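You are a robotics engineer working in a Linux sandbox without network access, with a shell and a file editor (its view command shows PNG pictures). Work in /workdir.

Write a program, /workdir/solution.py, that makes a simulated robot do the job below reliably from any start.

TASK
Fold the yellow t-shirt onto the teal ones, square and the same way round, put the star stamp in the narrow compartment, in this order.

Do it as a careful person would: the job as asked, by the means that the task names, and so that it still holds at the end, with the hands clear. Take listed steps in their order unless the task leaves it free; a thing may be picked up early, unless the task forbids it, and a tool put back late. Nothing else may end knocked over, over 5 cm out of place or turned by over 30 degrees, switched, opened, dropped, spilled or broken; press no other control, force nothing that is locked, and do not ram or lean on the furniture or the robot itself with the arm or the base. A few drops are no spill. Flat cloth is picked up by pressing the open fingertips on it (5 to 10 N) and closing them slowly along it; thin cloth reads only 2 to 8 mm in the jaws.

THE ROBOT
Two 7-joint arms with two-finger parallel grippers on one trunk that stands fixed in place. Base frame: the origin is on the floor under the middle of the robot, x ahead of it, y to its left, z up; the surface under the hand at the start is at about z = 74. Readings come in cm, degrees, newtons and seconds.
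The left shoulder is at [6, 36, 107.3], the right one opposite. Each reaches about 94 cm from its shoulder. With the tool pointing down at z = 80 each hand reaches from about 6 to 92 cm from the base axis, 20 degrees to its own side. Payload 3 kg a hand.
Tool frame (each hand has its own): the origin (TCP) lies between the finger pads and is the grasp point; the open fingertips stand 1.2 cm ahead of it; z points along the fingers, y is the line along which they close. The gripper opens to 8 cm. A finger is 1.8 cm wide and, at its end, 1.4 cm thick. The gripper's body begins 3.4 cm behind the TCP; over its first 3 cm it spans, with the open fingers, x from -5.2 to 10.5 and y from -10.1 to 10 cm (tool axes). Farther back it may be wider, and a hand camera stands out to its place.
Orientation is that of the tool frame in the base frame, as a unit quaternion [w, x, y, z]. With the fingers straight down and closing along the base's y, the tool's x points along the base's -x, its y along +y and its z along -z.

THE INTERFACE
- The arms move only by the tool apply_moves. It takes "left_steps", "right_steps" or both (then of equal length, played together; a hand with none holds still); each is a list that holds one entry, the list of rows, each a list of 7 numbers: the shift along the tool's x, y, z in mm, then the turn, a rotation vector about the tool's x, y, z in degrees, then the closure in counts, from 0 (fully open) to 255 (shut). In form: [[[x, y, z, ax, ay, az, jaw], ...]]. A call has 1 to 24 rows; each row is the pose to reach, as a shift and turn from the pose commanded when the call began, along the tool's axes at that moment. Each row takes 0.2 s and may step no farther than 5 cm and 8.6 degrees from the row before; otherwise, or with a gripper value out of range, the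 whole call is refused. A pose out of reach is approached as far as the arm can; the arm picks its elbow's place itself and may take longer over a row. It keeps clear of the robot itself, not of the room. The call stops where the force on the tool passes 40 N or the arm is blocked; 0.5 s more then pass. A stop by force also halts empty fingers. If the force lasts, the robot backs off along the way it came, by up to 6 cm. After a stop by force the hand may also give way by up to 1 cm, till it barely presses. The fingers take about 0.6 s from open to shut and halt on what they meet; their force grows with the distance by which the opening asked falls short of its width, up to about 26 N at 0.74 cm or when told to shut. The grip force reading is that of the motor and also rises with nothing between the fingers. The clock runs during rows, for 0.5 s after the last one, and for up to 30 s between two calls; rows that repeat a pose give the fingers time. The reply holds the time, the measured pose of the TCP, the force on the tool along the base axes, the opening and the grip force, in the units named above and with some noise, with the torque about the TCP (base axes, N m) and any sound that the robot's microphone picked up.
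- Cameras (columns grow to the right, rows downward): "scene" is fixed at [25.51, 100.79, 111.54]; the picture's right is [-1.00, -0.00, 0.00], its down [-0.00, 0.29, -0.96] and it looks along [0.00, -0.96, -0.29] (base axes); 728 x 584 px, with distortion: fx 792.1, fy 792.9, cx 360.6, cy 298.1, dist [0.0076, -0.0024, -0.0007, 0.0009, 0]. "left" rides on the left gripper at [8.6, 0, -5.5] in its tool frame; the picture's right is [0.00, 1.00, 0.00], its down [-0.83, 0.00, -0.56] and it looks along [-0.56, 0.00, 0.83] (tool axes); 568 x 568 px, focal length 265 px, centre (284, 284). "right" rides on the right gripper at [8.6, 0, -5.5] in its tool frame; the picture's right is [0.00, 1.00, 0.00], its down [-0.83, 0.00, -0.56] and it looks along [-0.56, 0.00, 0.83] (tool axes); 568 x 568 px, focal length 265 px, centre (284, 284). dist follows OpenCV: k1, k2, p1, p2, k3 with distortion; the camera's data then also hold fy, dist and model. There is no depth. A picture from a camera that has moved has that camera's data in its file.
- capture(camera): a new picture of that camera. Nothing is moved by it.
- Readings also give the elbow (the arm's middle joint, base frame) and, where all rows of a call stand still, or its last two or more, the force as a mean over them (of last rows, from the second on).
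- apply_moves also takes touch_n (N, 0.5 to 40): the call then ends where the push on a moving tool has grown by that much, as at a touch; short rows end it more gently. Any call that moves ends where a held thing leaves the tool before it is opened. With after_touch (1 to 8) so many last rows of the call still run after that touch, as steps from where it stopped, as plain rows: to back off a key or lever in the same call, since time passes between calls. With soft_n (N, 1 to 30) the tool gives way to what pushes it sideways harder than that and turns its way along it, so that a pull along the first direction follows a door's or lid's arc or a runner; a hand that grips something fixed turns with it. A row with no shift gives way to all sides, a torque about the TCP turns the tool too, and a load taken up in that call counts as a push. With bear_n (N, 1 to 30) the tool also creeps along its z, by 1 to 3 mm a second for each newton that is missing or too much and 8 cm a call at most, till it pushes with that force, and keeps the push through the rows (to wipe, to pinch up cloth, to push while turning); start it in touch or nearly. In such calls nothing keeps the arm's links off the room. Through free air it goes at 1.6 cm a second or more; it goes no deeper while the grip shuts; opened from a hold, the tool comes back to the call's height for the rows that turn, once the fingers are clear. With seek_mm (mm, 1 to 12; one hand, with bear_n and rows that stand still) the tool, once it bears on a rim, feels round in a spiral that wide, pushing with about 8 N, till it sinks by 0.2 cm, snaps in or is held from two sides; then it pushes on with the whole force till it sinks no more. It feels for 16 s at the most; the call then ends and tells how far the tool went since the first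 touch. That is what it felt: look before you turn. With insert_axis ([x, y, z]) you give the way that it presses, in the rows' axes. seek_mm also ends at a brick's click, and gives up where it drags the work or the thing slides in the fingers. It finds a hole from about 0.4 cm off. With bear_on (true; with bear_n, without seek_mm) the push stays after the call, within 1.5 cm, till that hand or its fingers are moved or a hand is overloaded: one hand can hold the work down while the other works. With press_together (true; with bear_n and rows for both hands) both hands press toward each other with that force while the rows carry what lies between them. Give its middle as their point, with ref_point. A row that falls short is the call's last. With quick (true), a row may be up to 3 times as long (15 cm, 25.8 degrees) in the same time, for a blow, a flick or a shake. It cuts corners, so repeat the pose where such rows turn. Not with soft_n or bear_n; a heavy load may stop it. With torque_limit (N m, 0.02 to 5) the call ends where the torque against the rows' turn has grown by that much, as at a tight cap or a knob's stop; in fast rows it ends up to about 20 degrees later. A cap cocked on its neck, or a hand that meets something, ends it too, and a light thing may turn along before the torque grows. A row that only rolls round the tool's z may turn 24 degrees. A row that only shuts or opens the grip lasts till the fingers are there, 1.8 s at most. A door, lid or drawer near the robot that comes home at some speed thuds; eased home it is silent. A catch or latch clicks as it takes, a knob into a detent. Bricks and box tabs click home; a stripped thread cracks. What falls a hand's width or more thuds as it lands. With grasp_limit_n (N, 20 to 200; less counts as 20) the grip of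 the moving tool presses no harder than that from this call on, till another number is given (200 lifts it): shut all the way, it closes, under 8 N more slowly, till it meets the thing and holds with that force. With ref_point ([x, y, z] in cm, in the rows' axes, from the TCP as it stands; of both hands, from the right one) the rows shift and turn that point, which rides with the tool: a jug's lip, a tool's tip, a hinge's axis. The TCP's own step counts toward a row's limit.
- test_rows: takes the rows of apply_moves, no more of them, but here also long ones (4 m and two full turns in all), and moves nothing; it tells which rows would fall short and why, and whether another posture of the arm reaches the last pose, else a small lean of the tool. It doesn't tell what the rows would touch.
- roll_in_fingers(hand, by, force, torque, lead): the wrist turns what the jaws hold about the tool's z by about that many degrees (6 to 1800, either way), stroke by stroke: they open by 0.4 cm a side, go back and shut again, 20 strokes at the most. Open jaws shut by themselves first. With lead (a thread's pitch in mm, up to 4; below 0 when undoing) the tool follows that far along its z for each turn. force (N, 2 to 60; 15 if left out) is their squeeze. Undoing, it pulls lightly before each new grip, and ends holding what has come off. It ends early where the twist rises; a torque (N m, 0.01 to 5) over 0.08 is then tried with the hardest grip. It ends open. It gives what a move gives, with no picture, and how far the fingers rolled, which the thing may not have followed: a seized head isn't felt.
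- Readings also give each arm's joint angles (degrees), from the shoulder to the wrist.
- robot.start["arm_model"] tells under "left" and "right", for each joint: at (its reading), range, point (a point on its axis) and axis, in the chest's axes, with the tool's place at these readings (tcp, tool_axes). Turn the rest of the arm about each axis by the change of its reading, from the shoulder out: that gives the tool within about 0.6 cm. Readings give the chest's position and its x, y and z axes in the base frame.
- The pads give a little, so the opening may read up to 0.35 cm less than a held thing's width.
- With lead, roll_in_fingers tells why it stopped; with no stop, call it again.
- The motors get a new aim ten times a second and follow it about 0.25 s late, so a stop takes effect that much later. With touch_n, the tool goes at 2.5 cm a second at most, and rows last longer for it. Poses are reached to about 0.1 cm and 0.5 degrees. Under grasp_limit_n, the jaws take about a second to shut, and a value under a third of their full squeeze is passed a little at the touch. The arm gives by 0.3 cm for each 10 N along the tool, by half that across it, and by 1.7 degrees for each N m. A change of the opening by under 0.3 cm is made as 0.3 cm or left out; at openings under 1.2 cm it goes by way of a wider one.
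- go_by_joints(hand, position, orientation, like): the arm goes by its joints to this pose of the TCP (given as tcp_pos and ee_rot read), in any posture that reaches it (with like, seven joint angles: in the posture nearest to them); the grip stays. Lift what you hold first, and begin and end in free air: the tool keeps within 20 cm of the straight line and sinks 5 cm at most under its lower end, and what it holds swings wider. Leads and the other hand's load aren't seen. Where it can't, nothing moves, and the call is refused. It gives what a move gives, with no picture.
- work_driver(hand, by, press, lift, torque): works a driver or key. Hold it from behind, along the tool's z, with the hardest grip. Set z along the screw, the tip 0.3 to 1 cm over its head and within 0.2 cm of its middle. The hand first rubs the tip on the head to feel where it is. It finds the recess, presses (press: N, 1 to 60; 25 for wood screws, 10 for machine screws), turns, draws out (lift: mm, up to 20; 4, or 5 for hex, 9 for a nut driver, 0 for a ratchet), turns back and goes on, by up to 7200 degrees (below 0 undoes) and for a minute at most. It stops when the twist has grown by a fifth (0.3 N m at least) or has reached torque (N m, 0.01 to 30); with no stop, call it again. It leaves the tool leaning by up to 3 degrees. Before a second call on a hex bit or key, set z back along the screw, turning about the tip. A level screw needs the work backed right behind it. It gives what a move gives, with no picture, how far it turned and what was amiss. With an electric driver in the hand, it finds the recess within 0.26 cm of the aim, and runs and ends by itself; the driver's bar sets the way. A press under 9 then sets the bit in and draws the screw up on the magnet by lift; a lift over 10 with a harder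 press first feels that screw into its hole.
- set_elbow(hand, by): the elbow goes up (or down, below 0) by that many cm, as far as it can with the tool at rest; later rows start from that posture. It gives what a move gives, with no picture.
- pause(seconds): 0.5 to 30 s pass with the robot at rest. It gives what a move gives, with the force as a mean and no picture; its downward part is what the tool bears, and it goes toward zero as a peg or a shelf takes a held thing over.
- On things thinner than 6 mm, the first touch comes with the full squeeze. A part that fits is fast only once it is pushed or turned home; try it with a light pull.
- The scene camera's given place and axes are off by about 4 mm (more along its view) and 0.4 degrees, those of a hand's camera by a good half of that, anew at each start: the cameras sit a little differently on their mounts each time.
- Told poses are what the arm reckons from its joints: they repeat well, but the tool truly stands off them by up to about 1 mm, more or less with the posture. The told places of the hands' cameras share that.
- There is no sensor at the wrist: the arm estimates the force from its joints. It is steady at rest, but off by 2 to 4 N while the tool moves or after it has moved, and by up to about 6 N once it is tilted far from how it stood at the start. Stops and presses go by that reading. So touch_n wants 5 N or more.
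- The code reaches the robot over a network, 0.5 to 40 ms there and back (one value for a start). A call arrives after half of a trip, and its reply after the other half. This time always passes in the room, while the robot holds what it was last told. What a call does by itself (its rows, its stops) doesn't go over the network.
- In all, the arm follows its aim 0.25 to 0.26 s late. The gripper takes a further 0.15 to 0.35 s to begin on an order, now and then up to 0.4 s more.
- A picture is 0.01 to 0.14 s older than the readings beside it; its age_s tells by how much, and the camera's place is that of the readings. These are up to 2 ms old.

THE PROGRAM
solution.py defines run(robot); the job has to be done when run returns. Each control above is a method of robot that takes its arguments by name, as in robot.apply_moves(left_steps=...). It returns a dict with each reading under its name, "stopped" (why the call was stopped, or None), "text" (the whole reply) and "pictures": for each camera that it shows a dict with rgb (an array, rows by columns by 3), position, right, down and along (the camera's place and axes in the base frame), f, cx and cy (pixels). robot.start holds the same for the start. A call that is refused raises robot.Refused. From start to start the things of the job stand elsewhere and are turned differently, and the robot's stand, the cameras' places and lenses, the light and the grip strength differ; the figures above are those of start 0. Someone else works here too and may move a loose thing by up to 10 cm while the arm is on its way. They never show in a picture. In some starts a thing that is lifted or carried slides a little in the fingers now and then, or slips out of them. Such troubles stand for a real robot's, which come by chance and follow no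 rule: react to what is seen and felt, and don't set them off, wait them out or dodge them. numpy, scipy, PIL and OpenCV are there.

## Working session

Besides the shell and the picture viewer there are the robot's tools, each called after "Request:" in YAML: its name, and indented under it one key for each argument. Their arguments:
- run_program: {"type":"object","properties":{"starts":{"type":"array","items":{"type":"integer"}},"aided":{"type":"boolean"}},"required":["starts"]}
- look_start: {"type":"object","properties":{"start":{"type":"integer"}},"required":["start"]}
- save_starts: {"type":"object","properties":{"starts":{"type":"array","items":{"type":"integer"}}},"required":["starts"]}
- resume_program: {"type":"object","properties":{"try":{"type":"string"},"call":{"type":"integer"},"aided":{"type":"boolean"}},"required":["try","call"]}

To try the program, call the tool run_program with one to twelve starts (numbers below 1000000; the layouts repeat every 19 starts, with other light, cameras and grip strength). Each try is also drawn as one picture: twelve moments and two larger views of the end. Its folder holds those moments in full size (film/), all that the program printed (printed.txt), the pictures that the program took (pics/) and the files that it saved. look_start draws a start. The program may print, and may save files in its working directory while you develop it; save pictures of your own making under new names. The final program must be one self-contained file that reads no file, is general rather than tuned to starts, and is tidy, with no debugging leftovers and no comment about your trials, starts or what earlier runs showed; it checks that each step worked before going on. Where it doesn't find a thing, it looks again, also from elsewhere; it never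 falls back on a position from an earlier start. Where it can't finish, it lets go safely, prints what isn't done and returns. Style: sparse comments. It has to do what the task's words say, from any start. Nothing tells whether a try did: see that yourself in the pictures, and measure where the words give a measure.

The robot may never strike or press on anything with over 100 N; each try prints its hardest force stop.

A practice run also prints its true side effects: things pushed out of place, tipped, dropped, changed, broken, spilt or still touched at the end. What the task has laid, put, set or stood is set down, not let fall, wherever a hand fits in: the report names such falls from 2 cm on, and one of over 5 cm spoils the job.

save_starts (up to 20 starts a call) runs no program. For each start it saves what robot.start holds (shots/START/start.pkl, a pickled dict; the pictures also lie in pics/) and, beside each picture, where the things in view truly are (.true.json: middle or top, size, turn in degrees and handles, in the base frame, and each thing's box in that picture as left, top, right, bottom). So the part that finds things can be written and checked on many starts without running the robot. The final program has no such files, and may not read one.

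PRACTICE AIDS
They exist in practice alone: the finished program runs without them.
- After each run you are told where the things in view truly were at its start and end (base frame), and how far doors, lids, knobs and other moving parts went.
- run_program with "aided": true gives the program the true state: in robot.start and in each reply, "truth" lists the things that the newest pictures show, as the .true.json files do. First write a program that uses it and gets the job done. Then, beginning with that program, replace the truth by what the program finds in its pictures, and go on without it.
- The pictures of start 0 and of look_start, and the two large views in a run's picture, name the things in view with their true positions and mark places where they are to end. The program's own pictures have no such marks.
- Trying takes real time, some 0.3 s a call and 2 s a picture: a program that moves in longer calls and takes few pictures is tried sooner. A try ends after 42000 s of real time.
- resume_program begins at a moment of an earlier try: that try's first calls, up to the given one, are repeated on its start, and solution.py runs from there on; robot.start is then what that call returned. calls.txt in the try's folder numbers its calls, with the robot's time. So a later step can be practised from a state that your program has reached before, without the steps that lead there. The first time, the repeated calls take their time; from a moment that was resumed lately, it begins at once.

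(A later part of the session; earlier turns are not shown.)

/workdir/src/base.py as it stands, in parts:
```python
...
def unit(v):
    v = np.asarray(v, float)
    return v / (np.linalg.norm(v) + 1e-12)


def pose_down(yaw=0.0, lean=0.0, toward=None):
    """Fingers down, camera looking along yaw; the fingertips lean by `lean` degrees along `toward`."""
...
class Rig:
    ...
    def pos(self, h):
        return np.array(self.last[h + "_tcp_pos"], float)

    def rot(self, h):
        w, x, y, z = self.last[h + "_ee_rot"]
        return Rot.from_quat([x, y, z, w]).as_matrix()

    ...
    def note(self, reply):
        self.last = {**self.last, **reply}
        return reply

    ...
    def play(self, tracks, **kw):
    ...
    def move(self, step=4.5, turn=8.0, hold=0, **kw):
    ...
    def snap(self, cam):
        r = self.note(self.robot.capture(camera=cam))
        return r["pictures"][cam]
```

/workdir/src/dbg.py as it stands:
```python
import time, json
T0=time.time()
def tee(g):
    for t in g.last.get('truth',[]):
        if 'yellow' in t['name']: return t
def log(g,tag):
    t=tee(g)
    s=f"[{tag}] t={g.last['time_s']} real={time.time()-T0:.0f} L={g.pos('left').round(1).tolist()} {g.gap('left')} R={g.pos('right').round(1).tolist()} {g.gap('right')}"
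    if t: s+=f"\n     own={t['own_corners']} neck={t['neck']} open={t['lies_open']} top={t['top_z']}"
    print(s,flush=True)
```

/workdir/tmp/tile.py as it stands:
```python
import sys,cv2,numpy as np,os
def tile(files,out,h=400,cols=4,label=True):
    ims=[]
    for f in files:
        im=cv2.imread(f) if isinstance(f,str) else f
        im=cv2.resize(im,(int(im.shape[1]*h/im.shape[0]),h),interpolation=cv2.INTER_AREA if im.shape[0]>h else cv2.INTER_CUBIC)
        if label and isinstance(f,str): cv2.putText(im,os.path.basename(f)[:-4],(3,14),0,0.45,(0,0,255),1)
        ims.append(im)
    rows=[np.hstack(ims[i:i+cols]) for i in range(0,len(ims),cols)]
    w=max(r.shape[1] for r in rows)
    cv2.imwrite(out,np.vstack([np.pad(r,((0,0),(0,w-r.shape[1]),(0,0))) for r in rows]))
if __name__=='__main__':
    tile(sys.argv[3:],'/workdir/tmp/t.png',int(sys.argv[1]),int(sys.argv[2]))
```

View /workdir/tmp/t.png

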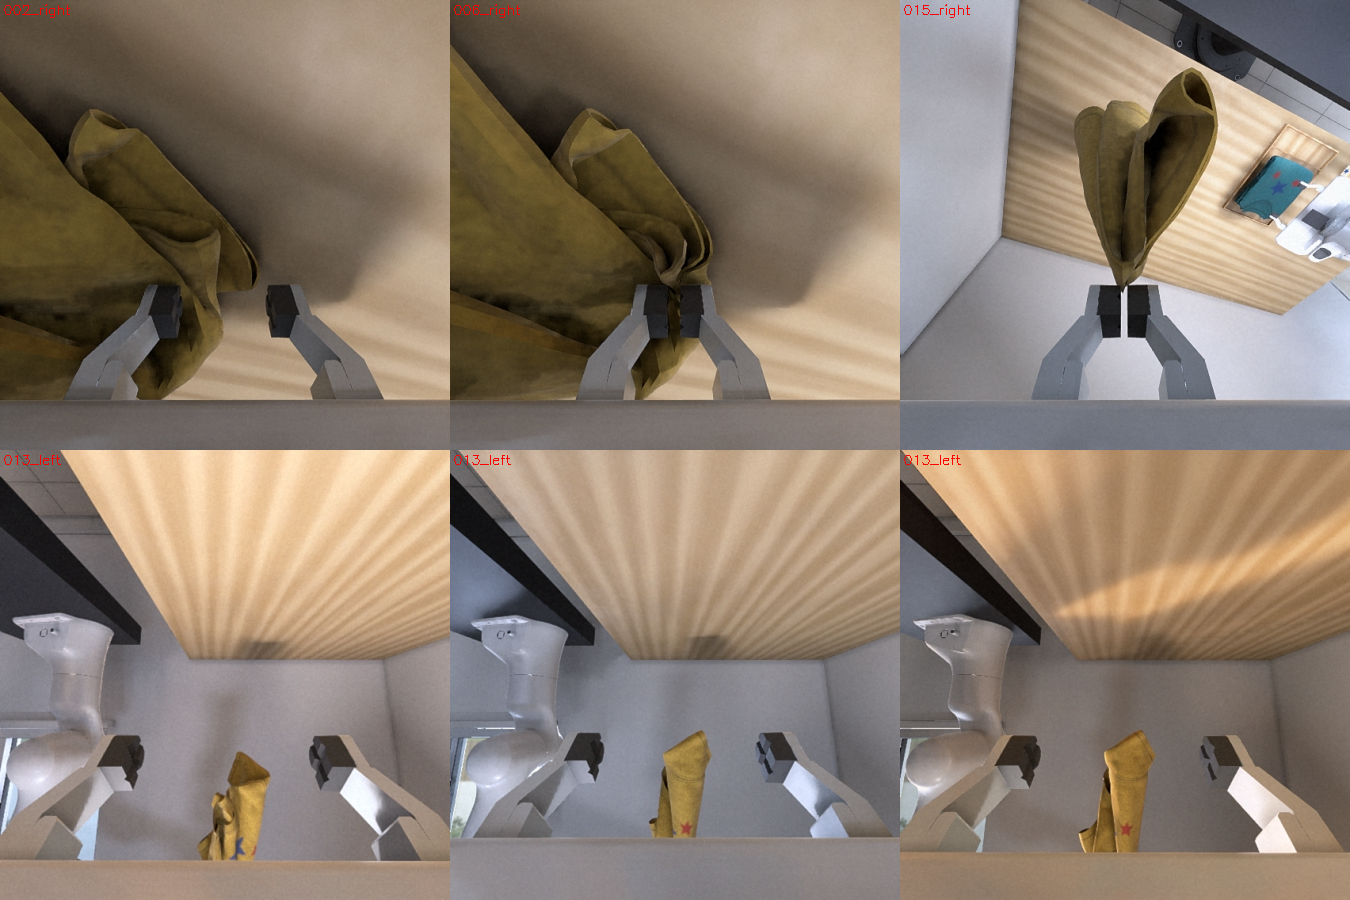

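```bash
cd /workdir
cat > tmp/kin.py <<'E'
import pickle,numpy as np,sys
sys.path.insert(0,'/workdir/src')
from base import *
S=pickle.load(open('/workdir/shots/0/start.pkl','rb'))
def fk(h,q):
    m=S['arm_model'][h]
    R=np.eye(3);t=np.zeros(3);axes=[];pts=[]
    for i in range(7):
        a=unit(m['axis'][i]);p=np.array(m['point'][i])
        axes.append(R@a);pts.append(R@p+t)
        Ri=Rot.from_rotvec(a*np.radians(q[i]-m['at'][i])).as_matrix()
        t=R@(p-Ri@p)+t;R=R@Ri
    return R@np.array(m['tcp'])+t+[0,0,107.3],R@np.array(m['tool_axes']).T,np.array(axes),np.array(pts)+[0,0,107.3]
def ik(h,p,Rg,q0=None,it=80):
    m=S['arm_model'][h];rg=np.array(m['range'])
    q=np.array(m['at'] if q0 is None else q0,float)
    for _ in range(it):
        x,R,ax,pt=fk(h,q)
        e=np.r_[(np.array(p)-x)/30,Rot.from_matrix(Rg@R.T).as_rotvec()]
        if np.linalg.norm(e)<1e-3:break
        J=np.vstack([np.cross(ax,x-pt).T/30,ax.T])
        e=e*min(1,0.3/np.linalg.norm(e))
        free=np.ones(7,bool)
        for _ in range(3):
            Jf=J*free
            dq=np.degrees(Jf.T@np.linalg.solve(Jf@Jf.T+0.003*np.eye(6),e))
            bad=((q+dq<rg[:,0])|(q+dq>rg[:,1]))&free
            if not bad.any():break
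            free&=~bad
        q=np.clip(q+dq,rg[:,0],rg[:,1])
    x,R,_,_=fk(h,q)
    return q,np.linalg.norm(x-p),np.degrees(Rot.from_matrix(Rg@R.T).magnitude())
if __name__=='__main__':
    for h in ['left']:
      for lean in (0,20,35):
        print(h,lean)
        for y in range(40,-60,-10):
            xs=[]
            for x in range(28,100,2):
                tw=np.degrees(np.arctan2(y-36,x-6))
                q,e,a=ik(h,[x,y,75.5],pose_down(0,lean,tw))
                if e<0.2 and a<1: xs.append(x)
            print('  y',y,(min(xs),max(xs)) if xs else None)
E
python3 tmp/kin.py
```

```text
left 0
  y 40 (28, 86)
  y 30 (28, 84)
  y 20 (28, 84)
  y 10 (28, 80)
  y 0 (28, 76)
  y -10 (28, 70)
  y -20 (28, 62)
  y -30 (28, 50)
  y -40 (28, 30)
  y -50 None
left 20
  y 40 (28, 90)
  y 30 (44, 90)
  y 20 (40, 90)
  y 10 (34, 86)
  y 0 (28, 82)
  y -10 (28, 78)
  y -20 (28, 70)
  y -30 (28, 60)
  y -40 (28, 44)
  y -50 None
left 35
  y 40 (36, 94)
  y 30 (62, 94)
  y 20 (34, 92)
  y 10 (56, 90)
  y 0 (36, 86)
  y -10 (38, 80)
  y -20 (28, 74)
  y -30 (28, 64)
  y -40 (28, 50)
  y -50 None
```

```bash
cd /workdir; cat runs/003_start3/calls.txt; python3 - <<'E'
import pickle,numpy as np
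for s in range(19):
    d=pickle.load(open(f'shots/{s}/start.pkl','rb'))
    p=d['pictures']['scene']
    print(s,d['left_tcp_pos'],d['right_tcp_pos'],'scene',np.round(p['position']),np.round(p['along'],2),round(p['f']),p['rgb'].shape[:2],'hand',[(d['pictures'][h]['f'],d['pictures'][h]['rgb'].shape[:2],'dist' in d['pictures'][h]) for h in('left','right')][0], d['chest position'])
E
```

```text
1 3.4 s apply_moves
2 3.4 s capture
3 4.5 s apply_moves
4 11.4 s apply_moves
5 11.5 s capture
6 15.4 s apply_moves
7 16.5 s pause
8 17.5 s pause
9 18.5 s pause
10 19.5 s pause
11 19.6 s capture
12 19.6 s capture
13 19.6 s capture
0 [47.78, 8.33, 105.85] [44.95, -30.92, 104.34] scene [ 26. 101. 112.] [ 0.   -0.96 -0.29] 792 (584, 728) hand (264.6, (568, 568), False) [-0.0, 0.02, 107.31]
1 [66.24, 21.4, 110.1] [48.8, -28.52, 103.59] scene [ 74.  99. 109.] [-0.42 -0.88 -0.23] 650 (584, 728) hand (264.6, (568, 568), False) [-0.0, -0.01, 107.29]
2 [40.93, 3.42, 105.52] [51.06, -38.48, 104.09] scene [ 71.  88. 121.] [-0.36 -0.87 -0.35] 792 (584, 728) hand (264.6, (568, 568), False) [-0.01, 0.03, 107.31]
3 [62.84, 13.18, 103.79] [60.02, -35.66, 104.97] scene [ 27. 100. 114.] [ 0.2  -0.93 -0.32] 792 (584, 728) hand (264.6, (568, 568), False) [-0.01, 0.0, 107.3]
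4 [56.32, 20.18, 102.34] [43.58, -31.26, 102.6] scene [ 95.  88. 114.] [-0.56 -0.79 -0.26] 569 (584, 728) hand (264.6, (568, 568), False) [0.02, 0.02, 107.28]
5 [62.12, 16.07, 101.29] [44.86, -26.46, 109.61] scene [ 15. 123. 147.] [ 0.23 -0.86 -0.46] 792 (584, 728) hand (264.6, (568, 568), False) [0.02, -0.0, 107.32]
6 [47.88, 7.9, 99.84] [49.38, -43.09, 108.04] scene [ 60.  85. 132.] [-0.26 -0.85 -0.46] 676 (584, 728) hand (264.6, (568, 568), False) [0.0, -0.01, 107.31]
7 [56.12, 10.8, 109.86] [45.52, -43.78, 106.89] scene [ 83.  77. 131.] [-0.44 -0.79 -0.43] 679 (584, 728) hand (264.6, (568, 568), False) [-0.01, -0.01, 107.29]
8 [59.52, 10.36, 107.53] [44.78, -27.08, 101.98] scene [ 96.  78. 127.] [-0.52 -0.77 -0.38] 684 (584, 728) hand (264.6, (568, 568), False) [0.0, 0.01, 107.3]
9 [54.21, 27.6, 101.06] [52.48, -22.17, 103.94] scene [ 94.  87. 131.] [-0.49 -0.75 -0.45] 575 (584, 728) hand (264.6, (568, 568), False) [0.0, 0.01, 107.3]
10 [58.55, 21.29, 110.02] [50.13, -27.71, 99.55] scene [ 14.  91. 128.] [ 0.35 -0.83 -0.43] 657 (584, 728) hand (264.6, (568, 568), False) [-0.02, 0.01, 107.31]
11 [40.78, 5.26, 109.34] [55.7, -40.37, 101.76] scene [ 70.  86. 114.] [-0.38 -0.88 -0.28] 767 (584, 728) hand (264.6, (568, 568), False) [-0.0, -0.0, 107.3]
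12 [49.71, 17.29, 109.99] [46.07, -26.81, 100.73] scene [ 87.  87. 120.] [-0.51 -0.79 -0.34] 562 (584, 728) hand (264.6, (568, 568), False) [0.0, 0.0, 107.28]
13 [53.48, 10.39, 99.24] [52.8, -35.16, 108.83] scene [ 88. 125. 135.] [-0.37 -0.86 -0.35] 792 (584, 728) hand (264.6, (568, 568), False) [0.01, -0.01, 107.32]
14 [56.11, 20.16, 103.19] [59.63, -19.79, 100.59] scene [ 96.  84. 127.] [-0.56 -0.72 -0.41] 548 (584, 728) hand (264.6, (568, 568), False) [0.0, -0.0, 107.3]
15 [52.8, 9.03, 102.96] [53.63, -27.15, 101.11] scene [ 95.  79. 131.] [-0.52 -0.74 -0.42] 671 (584, 728) hand (264.6, (568, 568), False) [-0.0, -0.0, 107.3]
16 [61.87, 18.37, 109.81] [49.26, -33.29, 108.51] scene [ 14.  85. 127.] [ 0.35 -0.83 -0.43] 665 (584, 728) hand (264.6, (568, 568), False) [0.0, -0.0, 107.27]
17 [64.1, 13.28, 105.64] [59.87, -35.7, 107.78] scene [-45. -66. 119.] [ 0.82  0.52 -0.24] 594 (584, 728) hand (264.6, (568, 568), False) [0.01, -0.01, 107.33]
18 [58.08, 23.79, 100.27] [50.27, -25.98, 109.87] scene [ -8.  94. 108.] [ 0.55 -0.8  -0.23] 792 (584, 728) hand (264.6, (568, 568), False) [-0.0, 0.01, 107.31]
```

```bash
cd /workdir; python3 - <<'E' >> src/dbg.py
import pickle
print("STARTS="+str([pickle.load(open(f'shots/{s}/start.pkl','rb'))['left_tcp_pos'][:2] for s in range(19)]))
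print('''
def which(robot):
    return int(np.argmin(np.linalg.norm(np.array(STARTS)-robot.start['left_tcp_pos'][:2],axis=1)))
''')
E
cat > tmp/k2.py <<'E'
from kin import *
print(ik('right',[45,-30,148],pose_down(30)))
for lean in (60,75,90):
  for z in (90,100,110):
    print(lean,z,[np.round(v,0) for v in ik('left',[45,-30,z],pose_down(-90,lean),[47.9,-10.1,-26.2,139.0,55.9,46.4,-107.4])])
    print(lean,z,[np.round(v,0) for v in ik('left',[45,-5,z],pose_down(-90,lean),[47.9,-10.1,-26.2,139.0,55.9,46.4,-107.4])])
for x,z in ((75,120),(75,100),(70,90),(35,76)):
    print(x,z,[np.round(v,0) for v in ik('left',[x,-2,z],pose_down(-90,30),[47.9,-10.1,-26.2,139.0,55.9,46.4,-107.4])],[np.round(v,0) for v in ik('right',[x,-52,z],pose_down(90,30))])
E
cd tmp; python3 k2.py; cd ..
cat > tmp/e3.py <<'E'
def run(robot):
    g=Rig(robot); s=which(robot)
    T=tee(g); c=np.array(T['centre']); P=np.array(T['own_corners'][3])
    d=unit((c-P)[:2]); p=P[:2]+d*0.8
    yaw=math.degrees(math.atan2(d[1],d[0]))
    R=pose_down(yaw+90)
    if s%2: R=pose_down(yaw+40)
    g.move(right=[((p[0],p[1],85),R,150),((p[0],p[1],76.6),)],left=[((45,10,105),pose_down(-45)),((45,5,100),pose_down(-90,45))])
    g.snap('right')
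    g.move(right=((p[0],p[1],74.6),),touch_n=6)
    log(g,'touch'); print(g.last['right_force'])
    g.move(right=(g.pos('right')-[0,0,0.25],None,255),hold=2)
    log(g,'shut'); print(g.last['right_force']); g.snap('right')
    H=np.array([45,-30,148.])
    g.move(right=[((p[0],p[1],100),),(H,pose_down(45))],left=[((45,3,98),pose_down(-90,60)),((45,0,98),pose_down(-90,75))])
    log(g,'lifted'); g.snap('left')
    R=g.rot('right')
    if s//2==1:
        g.play({'right':[(H+[0,0,dz],R,255) for dz in (-12,-12,0,0,-12,-12,0,0,-12,-12,0,0,0)]},quick=True)
    if s//2==2:
        g.play({'right':[(H+[dx,0,0],R,255) for dx in (7,7,-7,-7,7,7,-7,-7,0,0,0)]},quick=True)
    g.note(robot.pause(seconds=0.5)); log(g,'shaken'); g.snap('left')
    C=np.array(tee(g)['own_corners']); q=C[np.argmin(C[:,2])]+[0,0,1.5]
    g.move(left=(q+[0,10,0],)); g.snap('left'); log(g,'near')
    C=np.array(tee(g)['own_corners']); q=C[np.argmin(C[:,2])]+[0,0,1.5]
    g.move(left=(q+[0,-0.5,0],),step=3); g.snap('left')
    g.move(left=(None,None,255)); log(g,'got'); g.snap('left')
    g.move(left=[((50,-15,q[2]+12),pose_down(-90,60)),((60,-10,125),pose_down(-90,30))],right=[((50,-40,135),pose_down(70,10)),((60,-46,125),pose_down(90,30))])
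    log(g,'level')
    g.move(left=((60,2,125),),right=((60,-58,125),),touch_n=5)
    log(g,'taut'); print(g.last['left_force'],g.last['right_force']); g.snap('scene'); g.snap('left'); g.snap('right')
    yl,yr=g.pos('left')[1]-0.7,g.pos('right')[1]+0.7
    g.move(left=[((74,yl,120),),((74,yl,100),),((62,yl,86),),((35,yl,77.5),)],right=[((74,yr,120),),((74,yr,100),),((62,yr,86),),((35,yr,77.5),)])
    log(g,'laid')
    g.move(left=(None,None,100),right=(None,None,100))
    g.move(left=[((35,yl+3,90),None,0),((45,10,110),)],right=[((35,yr-3,90),None,0),((48,-28,118),pose_down(0,-25))])
    log(g,'free'); g.snap('right'); g.snap('left')
E
cat src/base.py src/dbg.py tmp/e3.py > solution.py
```

```text
(array([ 8.71288018e+00, -7.37454996e+00,  2.40840312e-02,  6.19456046e+01,
        1.49019857e-03,  1.25410002e+02, -2.12530838e+01]), np.float64(0.02657673252442653), np.float64(0.01845548701975741))
60 90 [array([  65.,   41.,  -10.,   94.,  111.,   33., -126.]), np.float64(0.0), np.float64(0.0)]
60 90 [array([  58.,   17.,  -21.,  134.,  109.,   50., -144.]), np.float64(0.0), np.float64(0.0)]
60 100 [array([  66.,   31.,  -10.,   97.,   99.,   31., -114.]), np.float64(0.0), np.float64(0.0)]
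60 100 [array([  59.,    3.,  -21.,  136.,   97.,   44., -130.]), np.float64(0.0), np.float64(0.0)]
60 110 [array([ 66.,  23., -10.,  97.,  85.,  30., -98.]), np.float64(0.0), np.float64(0.0)]
60 110 [array([  59.,   -8.,  -19.,  135.,   82.,   40., -113.]), np.float64(0.0), np.float64(0.0)]
75 90 [array([  63.,   42.,  -11.,   98.,  130.,   48., -143.]), np.float64(0.0), np.float64(0.0)]
75 90 [array([  56.,   21.,  -23.,  136.,  118.,   69., -153.]), np.float64(0.0), np.float64(0.0)]
75 100 [array([  65.,   31.,  -11.,  100.,  122.,   43., -134.]), np.float64(0.0), np.float64(0.0)]
75 100 [array([  58.,    6.,  -25.,  138.,  110.,   60., -143.]), np.float64(0.0), np.float64(0.0)]
75 110 [array([  66.,   23.,  -11.,   99.,  113.,   38., -123.]), np.float64(0.0), np.float64(0.0)]
75 110 [array([  59.,   -7.,  -24.,  137.,  101.,   52., -130.]), np.float64(0.0), np.float64(0.0)]
90 90 [array([  61.,   45.,  -10.,  100.,  140.,   66., -152.]), np.float64(0.0), np.float64(0.0)]
90 90 [array([  53.,   28.,  -24.,  136.,  124.,   89., -159.]), np.float64(0.0), np.float64(0.0)]
90 100 [array([  63.,   34.,  -12.,  103.,  136.,   60., -146.]), np.float64(0.0), np.float64(0.0)]
90 100 [array([  57.,   12.,  -27.,  139.,  119.,   80., -151.]), np.float64(0.0), np.float64(0.0)]
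90 110 [array([  65.,   24.,  -13.,  103.,  131.,   53., -138.]), np.float64(0.0), np.float64(0.0)]
90 110 [array([  59.,   -3.,  -28.,  139.,  113.,   68., -142.]), np.float64(0.0), np.float64(0.0)]
75 120 [array([ 30.,  50., -24.,  33.,  47.,  90., -70.]), np.float64(0.0), np.float64(0.0)] [array([-28.,  51.,  19.,  27.,  15., 111., -99.]), np.float64(0.0), np.float64(0.0)]
75 100 [array([ 41.,  46., -27.,  70.,  53.,  65., -89.]), np.float64(0.0), np.float64(0.0)] [array([ -10.,   41.,  -16.,   71.,   38.,   84., -122.]), np.float64(0.0), np.float64(0.0)]
70 90 [array([ 47.,  44., -26.,  87.,  60.,  53., -99.]), np.float64(0.0), np.float64(0.0)] [array([  -8.,   38.,  -16.,   90.,   40.,   71., -132.]), np.float64(0.0), np.float64(0.0)]
35 76 [array([  64.,   28.,  -10.,  135.,  113.,   22., -143.]), np.float64(0.0), np.float64(0.0)] [array([  83.,  -32., -131.,  154.,   -8.,   28., -130.]), np.float64(0.0), np.float64(0.0)]
```

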